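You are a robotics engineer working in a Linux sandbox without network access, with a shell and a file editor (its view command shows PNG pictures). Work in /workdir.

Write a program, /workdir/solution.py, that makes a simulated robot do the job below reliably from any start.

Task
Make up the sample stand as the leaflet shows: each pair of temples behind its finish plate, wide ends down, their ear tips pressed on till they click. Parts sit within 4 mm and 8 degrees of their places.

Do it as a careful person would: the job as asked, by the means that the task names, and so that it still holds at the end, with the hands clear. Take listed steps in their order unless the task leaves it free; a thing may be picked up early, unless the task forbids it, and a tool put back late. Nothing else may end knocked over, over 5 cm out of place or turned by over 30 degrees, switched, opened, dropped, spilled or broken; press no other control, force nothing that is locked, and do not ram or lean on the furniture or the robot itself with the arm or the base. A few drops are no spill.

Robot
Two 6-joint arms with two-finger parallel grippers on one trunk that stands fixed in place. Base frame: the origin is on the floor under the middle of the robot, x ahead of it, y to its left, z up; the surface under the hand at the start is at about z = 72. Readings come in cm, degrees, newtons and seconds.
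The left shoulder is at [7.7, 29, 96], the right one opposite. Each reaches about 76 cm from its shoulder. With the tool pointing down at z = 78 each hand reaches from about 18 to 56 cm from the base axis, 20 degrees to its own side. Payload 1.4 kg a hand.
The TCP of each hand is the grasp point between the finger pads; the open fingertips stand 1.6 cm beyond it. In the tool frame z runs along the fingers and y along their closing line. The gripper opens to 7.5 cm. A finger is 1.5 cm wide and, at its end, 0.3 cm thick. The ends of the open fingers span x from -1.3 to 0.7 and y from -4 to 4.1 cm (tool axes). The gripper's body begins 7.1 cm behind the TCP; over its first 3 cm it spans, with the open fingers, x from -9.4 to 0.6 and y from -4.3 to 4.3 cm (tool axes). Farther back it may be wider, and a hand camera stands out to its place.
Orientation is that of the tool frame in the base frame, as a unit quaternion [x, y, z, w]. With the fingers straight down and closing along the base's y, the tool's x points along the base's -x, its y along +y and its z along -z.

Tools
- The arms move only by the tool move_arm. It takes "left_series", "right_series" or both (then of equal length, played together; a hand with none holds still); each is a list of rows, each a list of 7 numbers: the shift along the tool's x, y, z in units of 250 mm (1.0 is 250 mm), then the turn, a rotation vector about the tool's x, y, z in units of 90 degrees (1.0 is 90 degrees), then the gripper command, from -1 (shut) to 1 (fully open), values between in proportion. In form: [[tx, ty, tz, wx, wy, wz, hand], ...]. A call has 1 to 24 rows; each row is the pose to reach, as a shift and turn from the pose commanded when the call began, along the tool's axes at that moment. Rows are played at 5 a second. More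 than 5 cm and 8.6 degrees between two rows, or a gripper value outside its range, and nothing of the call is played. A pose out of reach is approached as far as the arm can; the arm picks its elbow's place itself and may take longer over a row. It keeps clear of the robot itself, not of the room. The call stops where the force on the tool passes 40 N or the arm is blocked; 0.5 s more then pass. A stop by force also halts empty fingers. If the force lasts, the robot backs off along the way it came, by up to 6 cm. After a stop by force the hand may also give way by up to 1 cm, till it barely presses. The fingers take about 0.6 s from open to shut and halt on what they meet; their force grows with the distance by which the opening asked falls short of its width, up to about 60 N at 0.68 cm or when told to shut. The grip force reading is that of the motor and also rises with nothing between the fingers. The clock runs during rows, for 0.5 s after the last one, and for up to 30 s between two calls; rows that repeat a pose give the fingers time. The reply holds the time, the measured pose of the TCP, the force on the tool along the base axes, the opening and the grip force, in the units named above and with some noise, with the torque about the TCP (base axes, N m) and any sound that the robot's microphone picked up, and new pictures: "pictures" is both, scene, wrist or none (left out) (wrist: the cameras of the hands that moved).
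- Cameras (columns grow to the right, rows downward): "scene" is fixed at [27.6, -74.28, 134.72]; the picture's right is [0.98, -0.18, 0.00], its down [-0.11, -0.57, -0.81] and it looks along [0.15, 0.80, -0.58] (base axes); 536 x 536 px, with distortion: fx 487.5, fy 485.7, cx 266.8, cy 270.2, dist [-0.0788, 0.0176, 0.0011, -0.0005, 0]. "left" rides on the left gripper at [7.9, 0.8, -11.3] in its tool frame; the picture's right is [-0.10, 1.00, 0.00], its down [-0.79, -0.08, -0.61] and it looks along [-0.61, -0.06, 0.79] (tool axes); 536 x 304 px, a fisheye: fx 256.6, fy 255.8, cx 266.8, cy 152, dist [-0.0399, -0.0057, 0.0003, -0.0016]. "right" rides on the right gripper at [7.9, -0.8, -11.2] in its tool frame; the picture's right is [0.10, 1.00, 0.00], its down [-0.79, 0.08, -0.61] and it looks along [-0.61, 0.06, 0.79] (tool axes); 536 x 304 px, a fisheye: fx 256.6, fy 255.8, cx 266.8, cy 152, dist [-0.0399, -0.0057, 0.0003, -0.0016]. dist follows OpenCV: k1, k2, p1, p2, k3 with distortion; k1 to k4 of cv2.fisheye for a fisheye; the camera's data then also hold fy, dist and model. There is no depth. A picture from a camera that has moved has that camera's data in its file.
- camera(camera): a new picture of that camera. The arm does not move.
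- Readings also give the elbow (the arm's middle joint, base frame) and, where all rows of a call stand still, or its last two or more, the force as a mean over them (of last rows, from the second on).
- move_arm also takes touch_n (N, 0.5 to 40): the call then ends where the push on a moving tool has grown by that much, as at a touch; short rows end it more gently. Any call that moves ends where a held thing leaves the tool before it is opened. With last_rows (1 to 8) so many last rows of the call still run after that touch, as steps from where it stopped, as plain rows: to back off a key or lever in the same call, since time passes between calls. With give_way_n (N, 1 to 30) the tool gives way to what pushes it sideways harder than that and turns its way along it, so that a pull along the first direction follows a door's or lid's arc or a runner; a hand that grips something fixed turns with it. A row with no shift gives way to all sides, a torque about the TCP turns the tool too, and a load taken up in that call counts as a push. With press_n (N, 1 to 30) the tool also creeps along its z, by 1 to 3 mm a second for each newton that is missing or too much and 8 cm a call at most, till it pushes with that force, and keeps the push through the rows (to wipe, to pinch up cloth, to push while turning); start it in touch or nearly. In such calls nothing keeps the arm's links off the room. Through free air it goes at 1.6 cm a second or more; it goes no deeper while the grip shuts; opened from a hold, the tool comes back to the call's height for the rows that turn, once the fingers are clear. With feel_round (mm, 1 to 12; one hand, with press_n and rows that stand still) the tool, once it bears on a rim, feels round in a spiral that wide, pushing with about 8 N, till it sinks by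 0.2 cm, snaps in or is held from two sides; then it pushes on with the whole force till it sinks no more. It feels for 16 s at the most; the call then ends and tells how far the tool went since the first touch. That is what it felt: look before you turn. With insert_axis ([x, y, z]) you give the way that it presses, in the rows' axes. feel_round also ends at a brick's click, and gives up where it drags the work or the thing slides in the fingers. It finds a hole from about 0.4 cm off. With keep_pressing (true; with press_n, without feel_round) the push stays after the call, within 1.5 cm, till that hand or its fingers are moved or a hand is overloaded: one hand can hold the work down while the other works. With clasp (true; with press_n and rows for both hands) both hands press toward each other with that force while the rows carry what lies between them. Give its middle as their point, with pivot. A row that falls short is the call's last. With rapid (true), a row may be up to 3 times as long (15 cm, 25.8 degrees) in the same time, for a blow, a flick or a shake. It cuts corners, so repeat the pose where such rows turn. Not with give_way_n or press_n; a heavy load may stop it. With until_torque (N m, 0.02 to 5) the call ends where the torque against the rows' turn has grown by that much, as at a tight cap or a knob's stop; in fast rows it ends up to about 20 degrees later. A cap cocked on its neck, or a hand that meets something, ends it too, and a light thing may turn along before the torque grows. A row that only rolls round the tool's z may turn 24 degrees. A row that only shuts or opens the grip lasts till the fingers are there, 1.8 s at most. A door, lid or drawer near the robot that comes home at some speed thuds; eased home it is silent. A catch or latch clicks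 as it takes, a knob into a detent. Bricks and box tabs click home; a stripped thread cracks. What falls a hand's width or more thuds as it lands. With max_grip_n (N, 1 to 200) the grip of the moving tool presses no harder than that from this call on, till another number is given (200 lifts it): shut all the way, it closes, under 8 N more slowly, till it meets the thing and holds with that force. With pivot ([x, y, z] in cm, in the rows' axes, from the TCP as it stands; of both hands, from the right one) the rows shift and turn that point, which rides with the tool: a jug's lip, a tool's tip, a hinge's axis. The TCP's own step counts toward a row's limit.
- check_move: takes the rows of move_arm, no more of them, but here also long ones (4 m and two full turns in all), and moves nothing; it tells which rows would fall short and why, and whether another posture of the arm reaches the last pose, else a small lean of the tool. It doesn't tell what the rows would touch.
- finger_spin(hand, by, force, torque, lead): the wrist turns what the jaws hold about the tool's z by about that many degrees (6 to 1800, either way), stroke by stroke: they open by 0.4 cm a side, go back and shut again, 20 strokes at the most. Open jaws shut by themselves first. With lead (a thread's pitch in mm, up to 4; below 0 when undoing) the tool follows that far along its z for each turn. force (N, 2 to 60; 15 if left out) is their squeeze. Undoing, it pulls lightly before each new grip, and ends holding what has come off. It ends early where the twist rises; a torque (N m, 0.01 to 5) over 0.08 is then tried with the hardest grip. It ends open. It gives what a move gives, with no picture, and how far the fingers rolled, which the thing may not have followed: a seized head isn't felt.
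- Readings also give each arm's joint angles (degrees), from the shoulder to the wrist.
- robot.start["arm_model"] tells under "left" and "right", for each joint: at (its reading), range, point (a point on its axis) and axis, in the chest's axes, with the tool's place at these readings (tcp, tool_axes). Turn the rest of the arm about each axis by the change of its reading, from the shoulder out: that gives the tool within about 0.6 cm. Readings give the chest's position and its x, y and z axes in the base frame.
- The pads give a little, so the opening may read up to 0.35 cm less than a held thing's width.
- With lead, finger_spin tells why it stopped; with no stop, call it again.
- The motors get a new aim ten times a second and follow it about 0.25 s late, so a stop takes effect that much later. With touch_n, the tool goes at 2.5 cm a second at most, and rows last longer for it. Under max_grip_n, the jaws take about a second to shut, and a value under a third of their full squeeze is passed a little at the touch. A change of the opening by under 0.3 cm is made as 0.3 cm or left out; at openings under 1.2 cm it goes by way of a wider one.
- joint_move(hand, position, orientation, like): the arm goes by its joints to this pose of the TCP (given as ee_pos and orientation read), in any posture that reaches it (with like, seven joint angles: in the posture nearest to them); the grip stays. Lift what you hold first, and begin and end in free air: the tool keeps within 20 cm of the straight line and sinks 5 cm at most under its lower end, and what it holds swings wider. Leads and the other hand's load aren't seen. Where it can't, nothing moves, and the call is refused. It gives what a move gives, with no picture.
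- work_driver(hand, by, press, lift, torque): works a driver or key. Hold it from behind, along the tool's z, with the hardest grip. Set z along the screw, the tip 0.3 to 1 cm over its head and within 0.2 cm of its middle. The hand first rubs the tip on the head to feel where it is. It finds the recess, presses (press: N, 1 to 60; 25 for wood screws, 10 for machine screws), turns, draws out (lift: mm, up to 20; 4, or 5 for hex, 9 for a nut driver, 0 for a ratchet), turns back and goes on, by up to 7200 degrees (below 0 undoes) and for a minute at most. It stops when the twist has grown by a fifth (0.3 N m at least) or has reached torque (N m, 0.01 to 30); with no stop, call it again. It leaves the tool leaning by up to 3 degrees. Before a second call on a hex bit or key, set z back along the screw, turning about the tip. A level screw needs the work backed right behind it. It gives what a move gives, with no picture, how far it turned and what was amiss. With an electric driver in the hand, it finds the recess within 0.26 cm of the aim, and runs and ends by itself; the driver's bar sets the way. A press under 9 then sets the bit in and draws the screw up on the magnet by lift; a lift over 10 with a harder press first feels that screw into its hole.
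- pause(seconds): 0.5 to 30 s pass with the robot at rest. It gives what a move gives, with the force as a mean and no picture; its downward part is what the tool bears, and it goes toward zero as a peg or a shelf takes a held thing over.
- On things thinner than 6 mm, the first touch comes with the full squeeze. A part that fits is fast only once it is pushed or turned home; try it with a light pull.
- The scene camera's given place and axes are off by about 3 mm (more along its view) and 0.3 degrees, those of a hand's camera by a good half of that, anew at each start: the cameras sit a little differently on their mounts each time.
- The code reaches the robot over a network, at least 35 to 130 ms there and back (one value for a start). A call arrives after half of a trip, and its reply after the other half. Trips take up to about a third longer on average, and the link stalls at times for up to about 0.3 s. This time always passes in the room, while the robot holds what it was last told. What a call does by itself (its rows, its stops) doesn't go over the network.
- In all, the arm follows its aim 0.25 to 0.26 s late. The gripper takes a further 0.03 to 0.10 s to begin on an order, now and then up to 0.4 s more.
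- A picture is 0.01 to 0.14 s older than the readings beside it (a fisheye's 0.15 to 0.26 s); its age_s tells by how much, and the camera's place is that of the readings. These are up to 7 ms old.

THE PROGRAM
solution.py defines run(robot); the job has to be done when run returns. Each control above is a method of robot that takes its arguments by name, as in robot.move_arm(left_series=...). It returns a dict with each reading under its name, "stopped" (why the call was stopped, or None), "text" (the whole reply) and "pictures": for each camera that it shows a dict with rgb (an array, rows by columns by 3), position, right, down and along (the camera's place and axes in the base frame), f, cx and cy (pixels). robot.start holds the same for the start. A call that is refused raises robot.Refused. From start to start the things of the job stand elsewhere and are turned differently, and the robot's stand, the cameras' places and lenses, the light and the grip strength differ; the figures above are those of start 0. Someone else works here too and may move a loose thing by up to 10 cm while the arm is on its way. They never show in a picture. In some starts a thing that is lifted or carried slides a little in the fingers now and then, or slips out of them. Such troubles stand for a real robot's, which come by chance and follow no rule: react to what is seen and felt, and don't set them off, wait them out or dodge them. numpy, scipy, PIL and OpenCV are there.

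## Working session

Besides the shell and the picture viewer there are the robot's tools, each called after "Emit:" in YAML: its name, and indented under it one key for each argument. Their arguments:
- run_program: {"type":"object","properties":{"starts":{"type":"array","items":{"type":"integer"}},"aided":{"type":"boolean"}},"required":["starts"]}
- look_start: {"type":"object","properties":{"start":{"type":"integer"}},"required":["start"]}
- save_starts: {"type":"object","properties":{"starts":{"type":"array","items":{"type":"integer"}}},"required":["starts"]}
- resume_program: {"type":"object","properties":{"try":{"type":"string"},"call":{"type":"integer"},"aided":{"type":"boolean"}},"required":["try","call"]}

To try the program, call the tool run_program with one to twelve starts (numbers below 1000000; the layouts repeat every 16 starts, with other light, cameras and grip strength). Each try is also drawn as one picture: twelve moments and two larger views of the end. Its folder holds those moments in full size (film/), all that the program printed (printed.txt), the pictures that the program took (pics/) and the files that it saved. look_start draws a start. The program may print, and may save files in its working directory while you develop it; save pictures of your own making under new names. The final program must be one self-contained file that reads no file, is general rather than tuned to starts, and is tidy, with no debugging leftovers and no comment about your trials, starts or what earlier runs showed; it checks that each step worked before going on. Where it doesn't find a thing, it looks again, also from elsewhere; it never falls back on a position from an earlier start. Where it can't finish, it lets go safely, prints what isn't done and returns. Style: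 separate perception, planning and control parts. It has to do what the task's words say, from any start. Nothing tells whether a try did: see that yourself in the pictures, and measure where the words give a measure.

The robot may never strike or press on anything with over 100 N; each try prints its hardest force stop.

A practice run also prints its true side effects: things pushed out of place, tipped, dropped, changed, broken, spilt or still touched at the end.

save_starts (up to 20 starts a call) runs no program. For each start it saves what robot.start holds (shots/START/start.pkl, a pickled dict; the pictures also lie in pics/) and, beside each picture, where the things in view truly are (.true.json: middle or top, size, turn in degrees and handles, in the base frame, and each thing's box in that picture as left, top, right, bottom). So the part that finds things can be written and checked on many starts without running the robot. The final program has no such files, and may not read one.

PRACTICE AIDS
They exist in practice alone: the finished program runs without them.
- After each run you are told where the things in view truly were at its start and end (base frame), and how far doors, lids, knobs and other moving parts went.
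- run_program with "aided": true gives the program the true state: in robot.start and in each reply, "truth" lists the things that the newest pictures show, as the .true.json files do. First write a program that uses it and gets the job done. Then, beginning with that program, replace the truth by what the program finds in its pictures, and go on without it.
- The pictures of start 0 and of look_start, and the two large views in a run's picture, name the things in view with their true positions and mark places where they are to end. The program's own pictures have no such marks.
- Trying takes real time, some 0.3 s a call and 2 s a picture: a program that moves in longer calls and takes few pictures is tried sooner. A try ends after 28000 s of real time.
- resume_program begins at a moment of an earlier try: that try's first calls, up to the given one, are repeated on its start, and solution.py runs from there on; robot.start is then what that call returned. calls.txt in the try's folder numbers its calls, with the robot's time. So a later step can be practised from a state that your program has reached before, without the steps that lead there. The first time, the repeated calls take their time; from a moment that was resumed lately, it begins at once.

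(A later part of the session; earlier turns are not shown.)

```bash
cd /workdir && cat src/24_world.py src/26_search.py
```

```text
# ======================================================================================
# Perception: the things of the job
# ======================================================================================

TABLE = 72.0
FINISHES = ("gold", "nickel", "copper", "black")
TIP_FOR = dict(zip(FINISHES, ("brown", "blue", "green", "red")))
COLUMN = dict(zip(FINISHES, (-10.8, -3.6, 3.6, 10.8)))
ROW = 2.6
LOWER_TIER, UPPER_TIER = 2.8, 3.8
STAND_SIZE = (29.2, 10.4)
STAND_SHAPE = Prism([(-5.2, 0), (5.2, 0), (5.2, UPPER_TIER), (0, UPPER_TIER), (0, LOWER_TIER), (-5.2, LOWER_TIER)],
                    29.2, [[0, 1, 4, 5], [1, 2, 3, 4]])
LEAFLET_SHAPE = Prism([(0, 0), (15, 0), (15, 25.8)], 42.4, spacing=0.8, padding=1.2)
RACK_FLOOR = 1.2
TIP_DEPTH = 2.45
PAD = np.array([-0.3, 0, 0.5])
EIGHT_HOLES = list(itertools.product((-4.8, -1.6, 1.6, 4.8), (-2, 2)))


class Trouble(Exception):
    """A step did not work."""


class Kind:
    """One kind of part and its rack. A part's frame is at the middle of its lower end."""

    def __init__(self, name, shape, size, colours, rack, holes, play):
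        self.name, self.shape, self.colours, self.holes, self.play = name, shape, colours, holes, play
        self.width, self.thickness, self.length = size
        self.rack_size = rack
        self.facings = [np.eye(4), HALF_TURN] if isinstance(shape, Rod) else [np.eye(4)]


TEMPLE = Kind("temple", Rod([(0, 0.3, 0.1), (6.2, 0.27, 0.1), (7.3, 0.19, 0.1), (10.2, 0.18, 0.1), (10.4, 0.07, 0.05)], 5),
              (0.6, 0.2, 10.4), 2 * FINISHES, (13.35, 8.05, 3.1), EIGHT_HOLES, (0.03, 0.03, 0.01, 1.5, 1.5, 2))
TIP = Kind("ear tip", Rod([(0, 0.37, 0.27), (2.4, 0.39, 0.28), (4.2, 0.5, 0.35), (4.8, 0.49, 0.35), (5.3, 0.35, 0.25),
                           (5.55, 0.12, 0.09)], 2.5),
           (1.0, 0.7, 5.6), 2 * tuple(TIP_FOR.values()), (13.4, 8.05, 2.45), EIGHT_HOLES, (0.02, 0.02, 0.01, 0.5, 0.5, 1))
PLATE = Kind("plate", block(4, 0.3, 3.2, 0.25), (4.0, 0.3, 3.2), FINISHES, (12.5, 8.05, 1.85),
             list(itertools.product((-2.7, 2.7), (-2, 2))), (0.02, 0.02, 0.01, 0.7, 0.1, 0.4))
KINDS = (TEMPLE, TIP, PLATE)


class Fixture(Frame):
    """A thing that stands on the table: the stand, a rack or the leaflet."""

    def __init__(self, belief, name, shape, colour, kind=None):
        super().__init__(belief, np.eye(4), None, shape, colour)
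        self.name, self.kind = name, kind
        self.found = self.known = False

    def __str__(self):
        return self.name


class Seat:
    """A place for a part: its pose when home, how far that lies below the mouth, and the colour that belongs there."""

    def __init__(self, kind, frame, position, depth, colour=None):
        self.kind, self.frame, self.local, self.depth, self.colour = kind, frame, pose(position), depth, colour

    @property
    def world(self):
        return self.frame.world @ self.local

    @property
    def fixture(self):
        return self.frame.lineage()[-1]


class Part(Frame):
    def __init__(self, belief, seat, colour):
        super().__init__(belief, seat.local, seat.frame, seat.kind.shape, colour)
        self.kind, self.seat = seat.kind, seat
        belief.doubt(self, self.kind.play)

    @property
    def found(self):
        return all(link.found for link in self.lineage() if isinstance(link, Fixture))

    def __str__(self):
        return f"{self.colour} {self.kind.name}"


@functools.cache
def solids_at(tenths):
    return [Solid(piece) for piece in gripper_pieces(tenths / 10)]


def gripper_solids(opening):
    return solids_at(round(10 * opening))


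class World:
    """What is known of the arms, the stand, the racks and the parts."""

    def __init__(self):
        self.belief = belief = Belief()
        self.tools, self.cameras, self.greys, self.seen_from = {}, {}, {}, {}
        for side in SIDES:
            tool = self.tools[side] = ToolFrame(belief, side, Frame(belief, np.eye(4)))
            tool.shape = OpenFingers()
            self.cameras[side] = Frame(belief, CAMERA_MOUNT[side], tool)
            belief.doubt(tool.parent, (2, 0.7, 1, 0, 0, 0))
            belief.doubt(tool, (0.8, 1.3, 1.3, 3.5, 1.5, 2.3))
            belief.doubt(self.cameras[side], [0.16] * 6)
        for tool in self.tools.values():
            self.read_joints(tool.side, np.array([5, 25, 85, 70, 90, 0.0]))
            tcp = np.tile(tool.world[:3, 3], (3, 1))
            belief.observe(belief.sensitivity(tool, None, tcp, np.eye(3)), np.zeros(3), 0.6)
        self.stand = Fixture(belief, "stand", STAND_SHAPE, "tan")
        self.leaflet = Fixture(belief, "leaflet", LEAFLET_SHAPE, "white")
        self.racks = {kind: Fixture(belief, kind.name + " rack", block(*kind.rack_size), "grey", kind) for kind in KINDS}
        self.fixtures = [self.stand, *self.racks.values(), self.leaflet]
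        self.seats = [Seat(kind, rack, (x, y, RACK_FLOOR), kind.rack_size[2] - RACK_FLOOR)
                      for kind, rack in self.racks.items() for x, y in kind.holes]
        colours = itertools.chain(*(kind.colours for kind in KINDS))
        self.parts = [Part(belief, seat, colour) for seat, colour in zip(self.seats, colours)]
        for finish, x in COLUMN.items():
            self.seats += [Seat(TEMPLE, self.stand, (x + offset, ROW, 2.0), UPPER_TIER - 2.0, finish) for offset in (-1.6, 1.6)]
            self.seats.append(Seat(PLATE, self.stand, (x, -ROW, 2.0), LOWER_TIER - 2.0, finish))

    @property
    def things(self):
        """The fixtures and parts whose places are known."""
        return [thing for thing in self.fixtures + self.parts if thing.found]

    def part_in(self, seat):
        return next((part for part in self.parts if part.seat is seat), None)

    def contents(self, fixture):
        return [part for part in self.parts if fixture in part.lineage()]

    def read_joints(self, side, joints):
        self.tools[side].joints = joints
        self.tools[side].correct(np.zeros(6))

    def joints_to(self, side, place):
        """The joint readings at which the tool truly has this pose, or None."""
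        tool = self.tools[side]
        joints = joints_for(side, inverse(tool.parent.world) @ place)
        return None if joints is None else joints - tool.offsets

    def tool_at(self, side, joints):
        tool = self.tools[side]
        return tool.parent.world @ forward(side, joints + tool.offsets)

    def screens(self, camera):
        """Everything that can hide an edge: owner, pose, solids and margin."""
        screens = [(thing, thing.world, thing.shape.solids, 0.08) for thing in self.things]
        for side, tool in self.tools.items():
            own = side == camera
            screens.append((tool, tool.world, gripper_solids(tool.opening)[:7 if own else None], 0.12 if own else 0.4))
        return screens

    def pixels(self, picture, points):
        return picture.project(apply(inverse(self.cameras[picture.name].world), points))

    def in_sight(self, picture, points, margin, but=()):
        """Which points the picture shows, if anything but the given owners can hide them."""
        shown = picture.inside(self.pixels(picture, points))
        for owner, place, solids, _ in self.screens(picture.name):
            if owner not in but:
                local = apply(inverse(place), np.vstack([self.cameras[picture.name].world[:3, 3], points[shown]]))
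                shown[shown] = ~np.any([solid.hides(local[0], local[1:], margin) for solid in solids], 0)
        return shown

    def colours_at(self, picture, points):
        return picture.at(self.pixels(picture, points)[:, None])[:, 0] if len(points) else np.zeros((0, 3))

    def balance(self, picture):
        """Takes the table's grey as the measure of the picture's colours."""
        points = np.array(list(itertools.product(np.arange(32, 72, 1.5), np.arange(-30, 33, 1.5), [TABLE])))
        picture.grey = self.greys.get(picture.name, picture.grey)
        colours = self.colours_at(picture, points[self.in_sight(picture, points, 0.4)])
        greyish = colours[(np.abs(colours) < (0.5, 0.12, 0.12)).all(1)]
        if len(greyish) > 15:
            picture.grey = self.greys[picture.name] = picture.grey + np.median(greyish, 0)

    def receive(self, side, data):
        """Makes a picture ready for fitting, and allows for the arm's travel since its last one."""
        picture, tool = Picture(side, data), self.tools[side]
        joints = joints_for(side, picture.stated_pose @ inverse(CAMERA_MOUNT[side]))
        travel = np.abs(joints - self.seen_from.get(side, joints)).max()
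        self.seen_from[side] = joints
        self.read_joints(side, joints)
        self.belief.doubt(tool, [min(0.07 + 0.008 * travel, 0.3)] * 6)
        self.belief.doubt(tool.parent, [min(0.015 + 0.003 * travel, 0.12)] * 3 + [0] * 3)
        self.balance(picture)
        return picture

    def fit(self, picture, frames, widths=(22, 5), screens=None):
        """Fits frames to a picture. Gives the support for each one in view."""
        gained, support = 0, {}
        for widest in widths:
            error, gained, support = self.belief.match(picture, self.cameras[picture.name], frames,
                                                       self.screens(picture.name) if screens is None else screens, widest)
            self.belief.correct(error)
        self.belief.covariance -= gained
        return support

    def calibrate_mount(self, picture):
        """Finds how the camera sits on its hand from the open fingers."""
        self.fit(picture, [self.tools[picture.name]], (12, 3), [])

    def landmarks(self):
        """The stand, the racks, and the parts that stand in them without much play."""
        fixtures = [fixture for fixture in self.fixtures if fixture.found and fixture is not self.leaflet]
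        return fixtures + [part for part in self.parts if part.kind is not TEMPLE and part.parent in fixtures and part.parent.known]

    def track(self, picture, subjects=(), widths=(22, 5)):
        """Fits landmarks and subjects to a picture and gives their support. Notices a fixture that has gone."""
        before = self.belief.snapshot()
        support = self.fit(picture, list(dict.fromkeys([*self.landmarks(), *subjects])), widths)
        eye = self.cameras[picture.name].world[:3, 3]
        gone = [fixture for fixture in self.fixtures if fixture in support and support[fixture].count > 90
                and support[fixture].mean < 0.17 and np.linalg.norm(fixture.world[:3, 3] - eye) < 35]
        if gone:
            self.belief.restore(before)
            for fixture in gone:
                fixture.found = False
            raise Trouble(f"the {gone[0]} is not where it was")
        return support

    def loosen(self, fixture):
        """Allows for a fixture having been nudged."""
        self.belief.doubt(fixture, (0.06, 0.06, 0, 0, 0, 0.2))

    def take_into(self, part, tool):
        """Has a part ride with a hand, midway between the fingers that have shut on it."""
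        self.belief.doubt(part, part.kind.play)
        self.belief.reparent(part, tool)
        part.seat = None
        self.centre_between_fingers(part)

    def centre_between_fingers(self, part):
        tool = part.parent
        point = apply(part.world, [apply(inverse(part.local), PAD)[2] * Z])
        gap = -apply(inverse(tool.world), point)[:, 1]
        self.belief.observe(self.belief.sensitivity(part, tool, point, tool.world[None, :3, 1]), gap, 0.05)

    def settle_into(self, part, seat):
        """Takes a part to stand in a seat from now on, leaning as it was last seen."""
        rotation = seat.frame.world[:3, :3].T @ part.world[:3, :3]
        lean = turn_of(rotation @ about(2, 180 * (rotation[0, 0] < 0)))
        limit = 2 * np.array(part.kind.play[3:])
        part.local, part.parent, part.seat = seat.local @ pose(rotation=turn(np.clip(lean, -limit, limit))), seat.frame, seat
        self.belief.forget(part, part.kind.play)

# ======================================================================================
# Perception: searching the table
# ======================================================================================

CELL = 0.35
TABLE_GRID = np.stack(np.meshgrid(np.arange(12, 100, CELL), np.arange(-48, 54, CELL), [TABLE], indexing="ij"), -1)[:, :, 0]


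class TopView:
    """A picture laid out over the table, at any height."""

    def __init__(self, world, picture, sought):
        self.world, self.picture = world, picture
        clear = np.ones(picture.rgb.shape[:2], np.uint8)
        back = inverse(world.cameras[picture.name].world)
        for owner, place, solids, _ in world.screens(picture.name):
            for solid in [] if owner is sought or owner in world.parts else solids:
                points = apply(back @ place, solid.filling)
                ahead = points[unit(points)[:, 2] > 0.3]
                if len(ahead):
                    cv2.fillConvexPoly(clear, cv2.convexHull(picture.project(ahead).astype(np.int32)), 0)
        self.clear = cv2.erode(clear, np.ones((3, 3)))

    def evidence(self, height, measure):
        """A measure of the colours seen at a height; not a number where they are hidden."""
        pixels = self.world.pixels(self.picture, TABLE_GRID + height * Z).astype(np.float32)
        shown = self.picture.inside(pixels) & (cv2.remap(self.clear, pixels, None, cv2.INTER_NEAREST) > 0)
        return np.where(shown, measure(self.picture.at(pixels)), np.nan).astype(np.float32)

    def colour(self, height, name):
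        return self.evidence(height, lambda colours: likeness(colours, name))


def patch(length, depth, y=0):
    """Points that fill a rectangle."""
    return np.reshape(np.stack(np.meshgrid(np.arange(-length / 2, length / 2 + 0.01, CELL / 2),
                                           y + np.arange(-depth / 2, depth / 2 + 0.01, CELL / 2)), -1), (-1, 2))


def border(length, depth, width):
    """Points around a rectangle."""
    points = patch(length + 2 * width, depth + 2 * width)
    return points[(np.abs(points) > (length / 2 + 0.2, depth / 2 + 0.2)).any(1)]


def stand_clues(view):
    """Clues are a map of evidence, points of the thing at which to take its mean, and a weight."""
    tan = np.minimum(view.colour(0.4, "tan"), view.colour(LOWER_TIER, "tan"))
    return [(np.nan_to_num(tan, nan=0.4), patch(*STAND_SIZE), 1), (np.nan_to_num(tan), border(*STAND_SIZE, 2), -1)]


def leaflet_clues(view):
    clues = []
    for height in (1.0, 7.0):
        white = np.nan_to_num(view.colour(height, "white"), nan=0.3)
        clues += [(white, patch(41, 1.2, 0.58 * height), 0.5), (white, patch(46, 1, 0.58 * height)[[0, 4, -5, -1]], -0.15)]
    return clues + [(np.nan_to_num(view.colour(0, "grey")) - np.nan_to_num(view.colour(0, "white")), patch(42, 1.5, -1.3), 0.4)]


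def rack_clues(view, kind, parts):
    length, depth, height = kind.rack_size
    light = np.nan_to_num(view.evidence(height, lambda c: np.clip(c[..., 0], -0.1, 0.3) / 0.3 * likeness(c, "grey")))
    clues = [(light, patch(length, depth), 0.4), (light, border(length, depth, 1.2), -0.4)]
    heights = np.linspace(height + 0.7, min(RACK_FLOOR + kind.length - 0.4, 8), 5)
    columns = []
    for name in set(kind.colours):
        column = np.mean([np.nan_to_num(view.colour(z, name)) for z in heights], 0)
        columns.append(cv2.dilate(column - cv2.blur(column, (9, 9)), np.ones((3, 3) if kind is TEMPLE else (1, 1))))
    footprint = patch(kind.width - 0.6, 0) if kind is PLATE else np.zeros((1, 2))
    if parts:
        clues.append((np.max(columns, 0), np.vstack([footprint + part.seat.local[:2, 3] for part in parts]),
                      1.5 * len(parts) / len(kind.holes)))
    return clues


def best_places(clues, headings, count):
    """The likeliest poses on the table."""
    best, heading_of = np.full(TABLE_GRID.shape[:2], -np.inf), np.zeros(TABLE_GRID.shape[:2])
    for angle in headings:
        score = 0
        for evidence, points, weight in clues:
            cells = np.round(points @ about(2, angle)[:2, :2].T / CELL).astype(int)
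            reach = np.abs(cells).max(0)
            kernel = np.zeros(2 * reach + 1, np.float32)
            np.add.at(kernel, tuple((cells + reach).T), weight / len(cells))
            score = score + cv2.filter2D(evidence, -1, kernel, borderType=cv2.BORDER_CONSTANT)
        heading_of[score > best] = angle
        best = np.maximum(best, score)
    places = []
    for _ in range(count):
        cell = np.unravel_index(np.argmax(best), best.shape)
        places.append(pose(TABLE_GRID[cell], about(2, heading_of[cell])))
        best[np.linalg.norm(TABLE_GRID - TABLE_GRID[cell], axis=2) < 1.8] = -np.inf
    return places


def candidates(world, picture, fixture):
    """Poses that a fixture may have, going by the colours in one picture."""
    view = TopView(world, picture, fixture)
    if fixture is world.leaflet:
        return best_places(leaflet_clues(view), range(-135, -44, 3), 2)
    clues = stand_clues(view) if fixture is world.stand else rack_clues(view, fixture.kind, world.contents(fixture))
    places = best_places(clues, range(-180, 0, 3), 1 if fixture is world.stand else 3)
    if fixture is world.stand and not fixture.known:
        return places + [place @ HALF_TURN for place in places]
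    if fixture.known:
        return [place if place[:3, 0] @ fixture.world[:3, 0] > 0 else place @ HALF_TURN for place in places]
    return places


def colour_fit(world, picture, part):
    """How well each of its kind's colours fits a part in its rack; None if it is hidden."""
    kind = part.kind
    heights = np.linspace(part.seat.depth + 0.35, min(part.seat.depth + 4, kind.length - 0.2), 12)
    spread = (-1.7, 0, 1.7) if kind is PLATE else (0,)
    points = apply(part.world, [(x, 0, z) for x in spread for z in heights])
    points = points[world.in_sight(picture, points, 0.03, [part])]
    if len(points) < 4:
        return None
    colours = world.colours_at(picture, points)
    return {name: likeness(colours, name).mean() for name in kind.colours}


def name_colours(world, picture, rack):
    """Deals out the colours among the parts in a rack so that they fit best."""
    parts = world.contents(rack)
    names = [part.colour for part in parts]
    fits = [colour_fit(world, picture, part) or dict.fromkeys(names, 0.1) for part in parts]
    table = np.reshape([[fit[name] for name in names] for fit in fits], (len(parts), len(parts)))
    for part, index in zip(parts, linear_sum_assignment(table, maximize=True)[1]):
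        part.colour = names[index]


def colour_agreement(world, picture, rack):
    """For each part in view in a rack, how well its colour fits."""
    fits = [(part, colour_fit(world, picture, part)) for part in world.contents(rack)]
    return [fit[part.colour] for part, fit in fits if fit]


def slot_darkness(world, picture):
    """How much darker the stand is at its plate slots than at the same places on the other tier."""
    shades = []
    for y, z in ((-ROW, LOWER_TIER), (ROW, UPPER_TIER)):
        points = apply(world.stand.world, [(x + step, y, z) for x in COLUMN.values() for step in (-0.7, 0, 0.7)])
        points = points[world.in_sight(picture, points, 0.03, [world.stand])]
        across = [world.colours_at(picture, points + step * world.stand.world[:3, 1])[:, 0] for step in np.arange(-0.6, 0.7, 0.15)]
        shades.append(np.mean(np.max(across, 0) - np.min(across, 0)) if len(points) else 0)
    return shades[0] - shades[1]


def fit_from(world, picture, fixture, place):
    """Takes a fixture to be seen at about this pose and fits it. Gives its support."""
    belief, camera = world.belief, world.cameras[picture.name]
    if not fixture.found:
        fixture.local, fixture.found = place, True
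        belief.forget(fixture, (8, 8, 0, 0, 0, 15))
    half = fixture.shape.solids[0].points[:, 0].max()
    ends = np.repeat([(-half, 0, 0), (half, 0, 0)], 2, 0)
    sight = unit(apply(place, ends[::2]) - camera.world[:3, 3])
    level = unit(np.cross(sight, Z))
    across = np.stack([level, np.cross(sight, level)], 1).reshape(4, 3)
    gaps = ((apply(place, ends) - apply(fixture.world, ends)) * across).sum(1)
    belief.observe(belief.sensitivity(fixture, camera, apply(fixture.world, ends), across), gaps, 0.3 + 0.07 * half)
    return world.fit(picture, [fixture], (30, 10, 3)).get(fixture)


def conviction(world, picture, fixture, support):
    """How well a fitted fixture agrees with the picture; from 1 on it counts as found."""
    if fixture is world.leaflet:
        return min(support.mean / 0.6, support.count / 55)
    if fixture is world.stand:
        shown = support.mean > 0.5 and support.count > 200
        return shown * (support.mean / 0.5 if fixture.known else slot_darkness(world, picture) / 0.15)
    if not fixture.known:
        name_colours(world, picture, fixture)
    colours = np.mean(colour_agreement(world, picture, fixture) or [0 if world.contents(fixture) else 0.7])
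    return (support.count > 100 and colours >= 0.7) * support.mean * colours / 0.33


def locate(world, picture, fixture):
    """Searches a picture for a fixture. Tells whether it was found."""
    belief = world.belief
    before = best = belief.snapshot()
    bar = 1
    for place in candidates(world, picture, fixture):
        support = fit_from(world, picture, fixture, place)
        score = conviction(world, picture, fixture, support) if support else 0
        if score > bar:
            best, bar = belief.snapshot(), score
        belief.restore(before)
    belief.restore(best)
    return bar > 1
```

```bash
cd /workdir && cat src/30_planning.py src/40_control.py
```

```text
# ======================================================================================
# Planning
# ======================================================================================

ARM_MARGIN = 2.5
ABOVE_ALL = 87.5
RISE = 4.5
STOPOVER_COST = 4
PARK = {side: np.array([-45, 18, 83, 78, 90, 0.0]) for side in SIDES}


def link_spheres(world, side, joints):
    """The links from the elbow to the wrist, as centres and radii."""
    tool = world.tools[side]
    points = apply(tool.parent.world, chain(side, joints + tool.offsets)[1])
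    centres = np.vstack([np.linspace(points[2], points[3], 7), points[4]])
    return np.column_stack([centres, np.full(len(centres), 4.2)])


class Room:
    """The obstacles for one arm; with alone, the other arm is taken to be out of the way."""

    def __init__(self, world, side, without=(), alone=False):
        self.world, self.side = world, side
        self.floor = TABLE if all(fixture.found for fixture in (world.stand, *world.racks.values())) else ABOVE_ALL
        things = [(frame.shape, frame.world) for frame in world.things
                  if frame not in without and frame.parent is not world.tools[side]]
        self.points = np.vstack([np.column_stack([apply(place, shape.spheres[:, :3]), shape.spheres[:, 3]])
                                 for shape, place in things] + [np.zeros((0, 4))])
        self.solids = [(solid, inverse(place)) for shape, place in things for solid in shape.solids]
        if not alone:
            other = world.tools[OTHER[side]]
            hand = apply(other.world, np.vstack([solid.filling for solid in gripper_solids(other.opening)]))
            spheres = np.vstack([link_spheres(world, other.side, other.joints), np.pad(hand, ((0, 0), (0, 1)))])
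            self.points = np.vstack([self.points, spheres + (0, 0, 0, ARM_MARGIN)])
            self.solids += [(solid, inverse(other.world)) for solid in gripper_solids(other.opening)]

    def hand_clearance(self, place, opening, limit=2.5):
        """The gap between the gripper and anything else, up to a limit."""
        local = apply(inverse(place), self.points[:, :3])
        gap = limit
        for solid in gripper_solids(opening):
            reach = gap + self.points[:, 3:]
            near = ((local > solid.points.min(0) - reach) & (local < solid.points.max(0) + reach)).all(1)
            gap = min(gap, apply(place, solid.points)[:, 2].min() - self.floor,
                      np.min(solid.distance(local[near]) - self.points[near, 3], initial=limit))
        return gap

    def load_clearance(self, shape, place):
        points = apply(place, shape.spheres[:, :3])
        gaps = [solid.distance(apply(back, points)) for solid, back in self.solids] + [points[:, 2] - self.floor]
        return (np.min(gaps, 0) - shape.spheres[:, 3]).min()

    def clearance(self, joints, opening, load=None):
        place = self.world.tool_at(self.side, joints)
        links = link_spheres(self.world, self.side, joints)
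        gaps = cdist(links[:, :3], self.points[:, :3]) - links[:, 3:] - self.points[:, 3]
        gap = min(self.hand_clearance(place, opening), np.min(gaps, initial=np.inf), (links[:, 2] - links[:, 3]).min() - self.floor)
        if load:
            gap = min(gap, self.load_clearance(load.shape, place @ load.local))
        return gap


class Grasp:
    """How a hand holds a part: the tool's pose in the part's frame, and the opening on the way to it."""

    def __init__(self, kind, side, yaw, pitch):
        self.side, self.yaw, self.pitch = side, yaw, pitch
        self.by_edges = yaw % 180 == 90
        rotation = about(2, yaw) @ about(1, -pitch) @ POINTING_DOWN
        self.tool = pose(-rotation @ PAD, rotation)
        finger_end = apply(self.tool, [(0.6, 0, 1.6), (-0.55, 0, 1.6), (-1.5, 0, 0.7)])[:, 2].min()
        self.depth = {TEMPLE: 2.6, TIP: 2.2, PLATE: 1.15}[kind]
        self.tool = raised(self.tool, kind.length - self.depth - finger_end)
        self.span = ({TEMPLE: 0.37}.get(kind, kind.width) if self.by_edges else kind.thickness)
        self.opening = self.span + (0.8 if kind is PLATE and self.by_edges else 1.5)
        self.cost = ((pitch - 15) / 40) ** 2 + 0.8 * (kind is TEMPLE and not self.by_edges)

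    def __str__(self):
        return f"{self.side} hand, yaw {self.yaw}, pitch {self.pitch}"


def stance_cost(room, place, opening, strictness=1):
    """How awkward it is to work with the tool at this pose and just above it; inf if it can't be done."""
    joints = [room.world.joints_to(room.side, raised(place, height)) for height in (0, RISE)]
    spare = min(joint_room(q) for q in joints)
    if spare < 3.5 * strictness:
        return np.inf
    gap = 2.5
    for height in (0, RISE / 2, RISE):
        gap = min(gap, room.hand_clearance(raised(place, height), opening))
        if gap <= 0.15 * strictness:
            return np.inf
    return 6 / spare + 0.6 / gap + 8 / (joints[0][2] - 20)


def grasps_for(world, part, origin, seat):
    """Grasps that take a part from a pose into a seat, each with its cost."""
    options = []
    for side in SIDES:
        room = Room(world, side, [part], alone=True)
        for yaw, pitch in itertools.product((0, 90, 180, 270), range(-40, 76, 4)):
            grasp = Grasp(part.kind, side, yaw, pitch)
            if joint_room(world.joints_to(side, origin @ grasp.tool)) < 3.5:
                continue
            cost = min(stance_cost(room, seat.world @ facing @ grasp.tool, grasp.opening) for facing in part.kind.facings)
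            if cost < np.inf:
                cost += stance_cost(room, origin @ grasp.tool, grasp.opening) + grasp.cost
            if cost < np.inf:
                options.append((cost, grasp))
    return options


def stopovers(world, part, seat):
    """Free seats in which a part could be gripped anew, each with the cost of going on to the seat."""
    free = [other for other in world.seats if other.kind is part.kind and other is not seat and not world.part_in(other)]
    costs = [min((cost for cost, _ in grasps_for(world, part, other.world, seat)), default=np.inf) for other in free]
    return [(other, cost + STOPOVER_COST) for other, cost in zip(free, costs) if cost < np.inf]


def picks_for(world, seat):
    """Ways to fetch a part for a seat, best first: cost, part and grasp."""
    parts = [part for part in world.parts if part.kind is seat.kind and part.colour == seat.colour != part.seat.colour]
    picks = [(cost, part, grasp) for part in parts for cost, grasp in grasps_for(world, part, part.world, seat)]
    if min((pick[0] for pick in picks), default=np.inf) > STOPOVER_COST + 4:
        picks += [(cost + onward, part, grasp) for part in parts for other, onward in stopovers(world, part, seat)
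                  for cost, grasp in grasps_for(world, part, part.world, other)]
    return sorted(picks, key=lambda pick: pick[0])


def destination(world, side, part, grasp, seat):
    """Where and facing which way to put a held part: in its seat, else where it can be gripped anew; or None."""
    room = Room(world, side, alone=True)

    def best(options):
        ways = [(onward + stance_cost(room, other.world @ facing @ inverse(part.local), grasp.opening, 0.5), other, facing)
                for other, onward in options for facing in part.kind.facings]
        return min((way for way in ways if way[0] < np.inf), key=lambda way: way[0], default=None)

    way = best([(seat, 0)]) or best(stopovers(world, part, seat))
    return way and way[1:]


def line_to(world, side, start, end, spacing=1.0):
    """Joint angles along a straight move of the tool, or None if it leaves the arm's reach."""
    shift, spin = end[:3, 3] - start[:3, 3], turn_of(end @ inverse(start))
    count = int(np.ceil(max(np.linalg.norm(shift) / spacing, np.linalg.norm(spin) / 5, 1)))
    path = [world.joints_to(side, pose(start[:3, 3] + share * shift, turn(share * spin) @ start[:3, :3]))
            for share in np.arange(1, count + 1) / count]
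    return path if min(joint_room(q) for q in path) > 0.5 else None


def route(room, start, goal, opening, load=None):
    """Joint way points from start to goal that keep clear of everything, or None."""
    world, side = room.world, room.side
    ends = [(world.tool_at(side, q)[:3, 3], room.clearance(q, opening, load)) for q in (start, goal)]

    def wanted(joints):
        point = world.tool_at(side, joints)[:3, 3]
        return min(2.2, *(gap - 0.15 + 0.22 * max(np.linalg.norm(point - end) - 1.5, 0) for end, gap in ends))

    def free(a, b):
        shares = np.linspace(0, 1, 2 + int(np.abs(b - a).max() / 1.5))[1:]
        steps = [a + share * (b - a) for share in shares]
        return all(room.clearance(q, opening, load) >= wanted(q) for q in steps[::6] + steps)

    def above(joints, height):
        for retreat in (0, 0.3, 0.7, 1.2):
            place = raised(world.tool_at(side, joints), height)
            place[:2, 3] += retreat * height * unit(shoulder(side)[:2] - place[:2, 3])
            lifted = world.joints_to(side, place)
            if joint_room(lifted) > 2:
                return lifted
        return joints

    if free(start, goal):
        return [goal]
    rises = [[q for q in (above(end, height) for height in (3, 6, 10, 15, 21)) if free(end, q)] or [end]
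             for end in (start, goal)]
    pairs = sorted(itertools.product(*rises), key=lambda pair: np.abs(np.diff([start, *pair, goal], axis=0)).max(1).sum())
    for first, last in pairs:
        if free(first, last):
            return [first, last, goal]
    random = np.random.default_rng(0)
    for _ in range(150):
        first, last = pairs[random.integers(len(pairs))]
        middle = above((first + last) / 2, 8) + random.normal(0, 14, 6)
        if joint_room(middle) > 2 and free(first, middle) and free(middle, last):
            return [first, middle, last, goal]
    return None


def viewpoint(room, target, distance, swing=0):
    """Joint angles from which the hand's camera has the target in the clear part of its picture, or None."""
    offset = target - shoulder(room.side)
    for pitch in range(0, 75, 3):
        rotation = about(2, np.degrees(np.arctan2(offset[1], offset[0])) + swing) @ about(1, -pitch) @ POINTING_DOWN
        eye = target - distance * rotation @ about(1, -24) @ Z
        joints = room.world.joints_to(room.side, pose(eye - rotation @ CAMERA_MOUNT[room.side][:3, 3], rotation))
        if joint_room(joints) > 5 and room.clearance(joints, 7.5) > 2.4:
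            return joints
    return None


def vantage(room, points, subjects, rival):
    """Joint angles from which the hand's camera sees points clear of all but the subjects, or None.

    The view should cross the one from the rival eye, so that the two together tell depth.
    """
    world, target = room.world, points.mean(0)
    options = []
    for azimuth, elevation, distance in itertools.product(range(-180, 180, 6), (18, 28, 38, 50), (21, 26, 32, 39)):
        rotation = about(2, azimuth) @ about(1, elevation - 62) @ POINTING_DOWN
        sight = rotation @ about(1, -28) @ Z
        eye = target - distance * sight
        joints = world.joints_to(room.side, pose(eye - rotation @ CAMERA_MOUNT[room.side][:3, 3], rotation))
        if joint_room(joints) > 5:
            crossing = abs(np.cross(unit(sight * (1, 1, 0)), unit((target - rival) * (1, 1, 0)))[2])
            travel = np.abs(joints - world.tools[room.side].joints).max()
            options.append((distance / 25 / np.clip(crossing, 0.01, 0.87) + elevation / 150 + travel / 250, eye, joints))
    screens = [(inverse(place), solids, owner) for owner, place, solids, _ in world.screens(room.side)
               if owner not in subjects and owner is not world.tools[room.side]]

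    def hidden(eye):
        beyond = points + 8 * unit(points - eye)
        return sum(np.any([solid.hides(apply(back, eye), apply(back, beyond if slim else points), 0.25 * slim)
                           for solid in solids], 0)
                   for back, solids, owner in screens for slim in [isinstance(owner.shape, Rod)]).astype(bool).mean()

    best, least = None, np.inf
    for cost, eye, joints in sorted(options, key=lambda option: option[0]):
        if cost >= least:
            break
        if room.clearance(joints, 7.5) > 2.4:
            cost += 4 * hidden(eye)
            if cost < least:
                best, least = joints, cost
    return best
# ======================================================================================
# Control
# ======================================================================================

# Friction makes a moving joint trail its aim, and weight makes it sag. A joint stays put under a
# short pulse of its aim up to a threshold (first row: downward in angle), and follows a share of the rest.
LAG = np.array([0.32, 1.42, 0.83, 0.88, 0.66, 0.58])
SAG = np.array([0, 0.18, 0.18, 0, 0, 0])
PULSE_THRESHOLD = np.array([[0.55, 2.6, 1.5, 1.8, 0.5, 0.85], [0.55, 2.1, 1.25, 1.25, 0.5, 0.85]])
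PULSE_SHARE = np.array([0.27, 0.55, 0.8, 0.7, 0.25, 0.35])
SMALLEST_STEP = np.array([0.03, 0.3, 0.15, 0.15, 0.05, 0.08])
LARGEST_PULSE = np.array([0.4, 0.9, 0.8, 0.8, 0.45, 0.5])
STEP_SCATTER = np.array([0.04, 0.22, 0.14, 0.14, 0.05, 0.09])
STIFFNESS = np.radians([80, 80, 80, 10, 10, 10])  # N m for each degree


class Arm:
    """Moves one arm in joint angles, making up for its friction."""

    def __init__(self, robot, world, side):
        self.robot, self.world, self.side = robot, world, side
        self.tool = world.tools[side]
        self.threshold = PULSE_THRESHOLD.copy()
        self.opening = 7.5
        self.sounds = []
        self.take_in(robot.start)
        self.aim = self.tool.joints

    @property
    def joints(self):
        return self.tool.joints

    def take_in(self, reply):
        side = self.side
        self.sounds.append(str(reply.get("heard", "")))
        read = pose(reply[side + "_ee_pos"], Rotation.from_quat(reply[side + "_orientation"]).as_matrix())
        joints = np.delete(reply[side + "_joint angles"], 2)
        tool = forward(side, joints)
        gap = np.r_[read[:3, 3] - tool[:3, 3], turn_of(read @ inverse(tool))]
        weights = np.array([60] * 3 + [12] * 3)
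        model = np.vstack([weights[:, None] * jacobian(side, joints, tool[:3, 3]), 20 * np.eye(6)])
        self.world.read_joints(side, joints + np.linalg.lstsq(model, np.r_[weights * gap, np.zeros(6)], rcond=None)[0])
        self.tool.opening = max(reply[side + "_grip_width"], 0)

    def anchor(self):
        """Commands the pose that the arm has, so that its aim is known."""
        self.aim = np.clip(self.joints, JOINT_RANGE[:, 0] + 1, JOINT_RANGE[:, 1] - 1)
        place = forward(self.side, self.aim)
        self.take_in(self.robot.joint_move(hand=self.side, position=place[:3, 3].tolist(),
                                           orientation=Rotation.from_matrix(place[:3, :3]).as_quat().tolist()))

    def play(self, aims):
        """Sends rows of joint aims, putting in more where they lie too far apart."""
        rows, last = [], self.aim
        for aim in np.clip(aims, JOINT_RANGE[:, 0] - (0, 0, 5, 0, 0, 0), JOINT_RANGE[:, 1]):
            move = inverse(forward(self.side, last)) @ forward(self.side, aim)
            count = int(max(np.linalg.norm(move[:3, 3]) / 4.7, np.linalg.norm(turn_of(move)) / 8.2)) + 1
            rows += list(np.linspace(last, aim, count + 1)[1:])
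            last = aim
        batches = np.array_split(rows, int(np.ceil(len(rows) / 24)))
        for batch in batches:
            back = inverse(forward(self.side, self.aim))
            moves = [back @ forward(self.side, aim) for aim in batch]
            series = [np.r_[move[:3, 3] / 25, turn_of(move) / 90, self.opening / 3.75 - 1].tolist() for move in moves]
            reply = self.robot.move_arm(**{self.side + "_series": series})
            self.take_in(reply)
            self.aim = batch[-1]
            if reply["stopped"] or "out of reach" in reply["text"]:
                self.aim = self.joints
                raise Trouble(reply["stopped"] or f"the {self.side} arm fell short")

    def follow(self, way_points, speed=3.8):
        """Moves through joint way points, speed cm a row at most, and comes to rest on the last."""
        points = np.array([self.joints, *way_points])
        places = [forward(self.side, q) for q in points]
        moves = [inverse(a) @ b for a, b in zip(places, places[1:])]
        lengths = [max(np.linalg.norm(move[:3, 3]), np.linalg.norm(turn_of(move)) / 1.9) + 1e-6 for move in moves]
        along = np.r_[0, np.cumsum(lengths)]
        count = int(np.ceil(along[-1] / speed + 0.7))
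        pace = np.ones(count)
        pace[[0, -1]] = 0.6
        stations = np.r_[0, np.cumsum(pace)] / pace.sum() * along[-1]
        path = np.column_stack([np.interp(stations, along, angles) for angles in points.T])
        aims, resting, lead = [], path[0].copy(), np.zeros(6)
        for joints in path[1:]:
            moved = np.abs(joints - resting) > 0.25 * LAG
            lead = np.where(moved, np.sign(joints - resting) * LAG, lead)
            resting = np.where(moved, joints, resting)
            aims.append(joints + lead - SAG)
        self.play(aims + [aims[-1]] * 2 + [path[-1] - SAG])

    def step(self, change):
        """A small move: held aims for the joints that go far, pulses for the others."""
        start, way = self.joints, np.sign(change)
        far = np.abs(change) > LARGEST_PULSE
        index = (way > 0).astype(int), np.arange(6)
        held = change + way * LAG
        pulse = way * self.threshold[index] + change / PULSE_SHARE
        rows = [0 * change, np.where(far, held, pulse)] + [np.where(far, held, change)] * (3 if far.any() else 0) + [change]
        self.play(start - SAG + rows)
        missed = way * (change - (self.joints - start))
        self.threshold[index] += np.where(far, 0, np.clip(0.4 * missed / PULSE_SHARE, -0.2, 0.2))

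    def home_in(self, goal, scale, tries=8):
        """Steps until scale @ (goal - joints) is under 1 in size. Gives that size."""
        for attempt in range(tries + 1):
            gap = scale @ (goal - self.joints)
            if np.linalg.norm(gap) < 1 or attempt == tries:
                break
            change = best_step(scale, gap)
            if not change.any():
                break
            self.step(change)
        return np.linalg.norm(gap)

    def rest(self, rows=2):
        self.play([self.joints - SAG] * rows)

    def set_opening(self, opening):
        self.opening = opening
        self.rest(6 if opening == 0 else 3)

    def press(self, point, force):
        """Pushes straight down through a point (in the arm's own frame) with a force, then eases off."""
        start = self.joints
        wind_up = -np.degrees(jacobian(self.side, start + self.tool.offsets, point)[2]) * force / 100 / STIFFNESS
        friction = np.clip(wind_up, -LAG, LAG)
        self.play([start - SAG + friction + share * wind_up for share in (0.3, 0.6, 1, 1, 1, 1)])
        self.rest()


def best_step(scale, gap):
    """The joint step that is expected to leave the least of a scaled gap; few joints scatter less."""
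    best, least = np.zeros(6), gap @ gap
    for chosen in itertools.product((False, True), repeat=6):
        chosen = np.array(chosen)
        columns = scale[:, chosen]
        change = np.zeros(6)
        change[chosen] = np.linalg.solve(columns.T @ columns + 0.05 * np.eye(chosen.sum()), columns.T @ gap)
        change = np.sign(change) * np.maximum(np.abs(change), SMALLEST_STEP)
        scatter = chosen * (0.6 * STEP_SCATTER + 0.1 * np.minimum(np.abs(change), 1))
        cost = ((gap - scale @ change) ** 2).sum() + ((scale * scatter) ** 2).sum()
        if cost < least:
            best, least = change, cost
    return best
```

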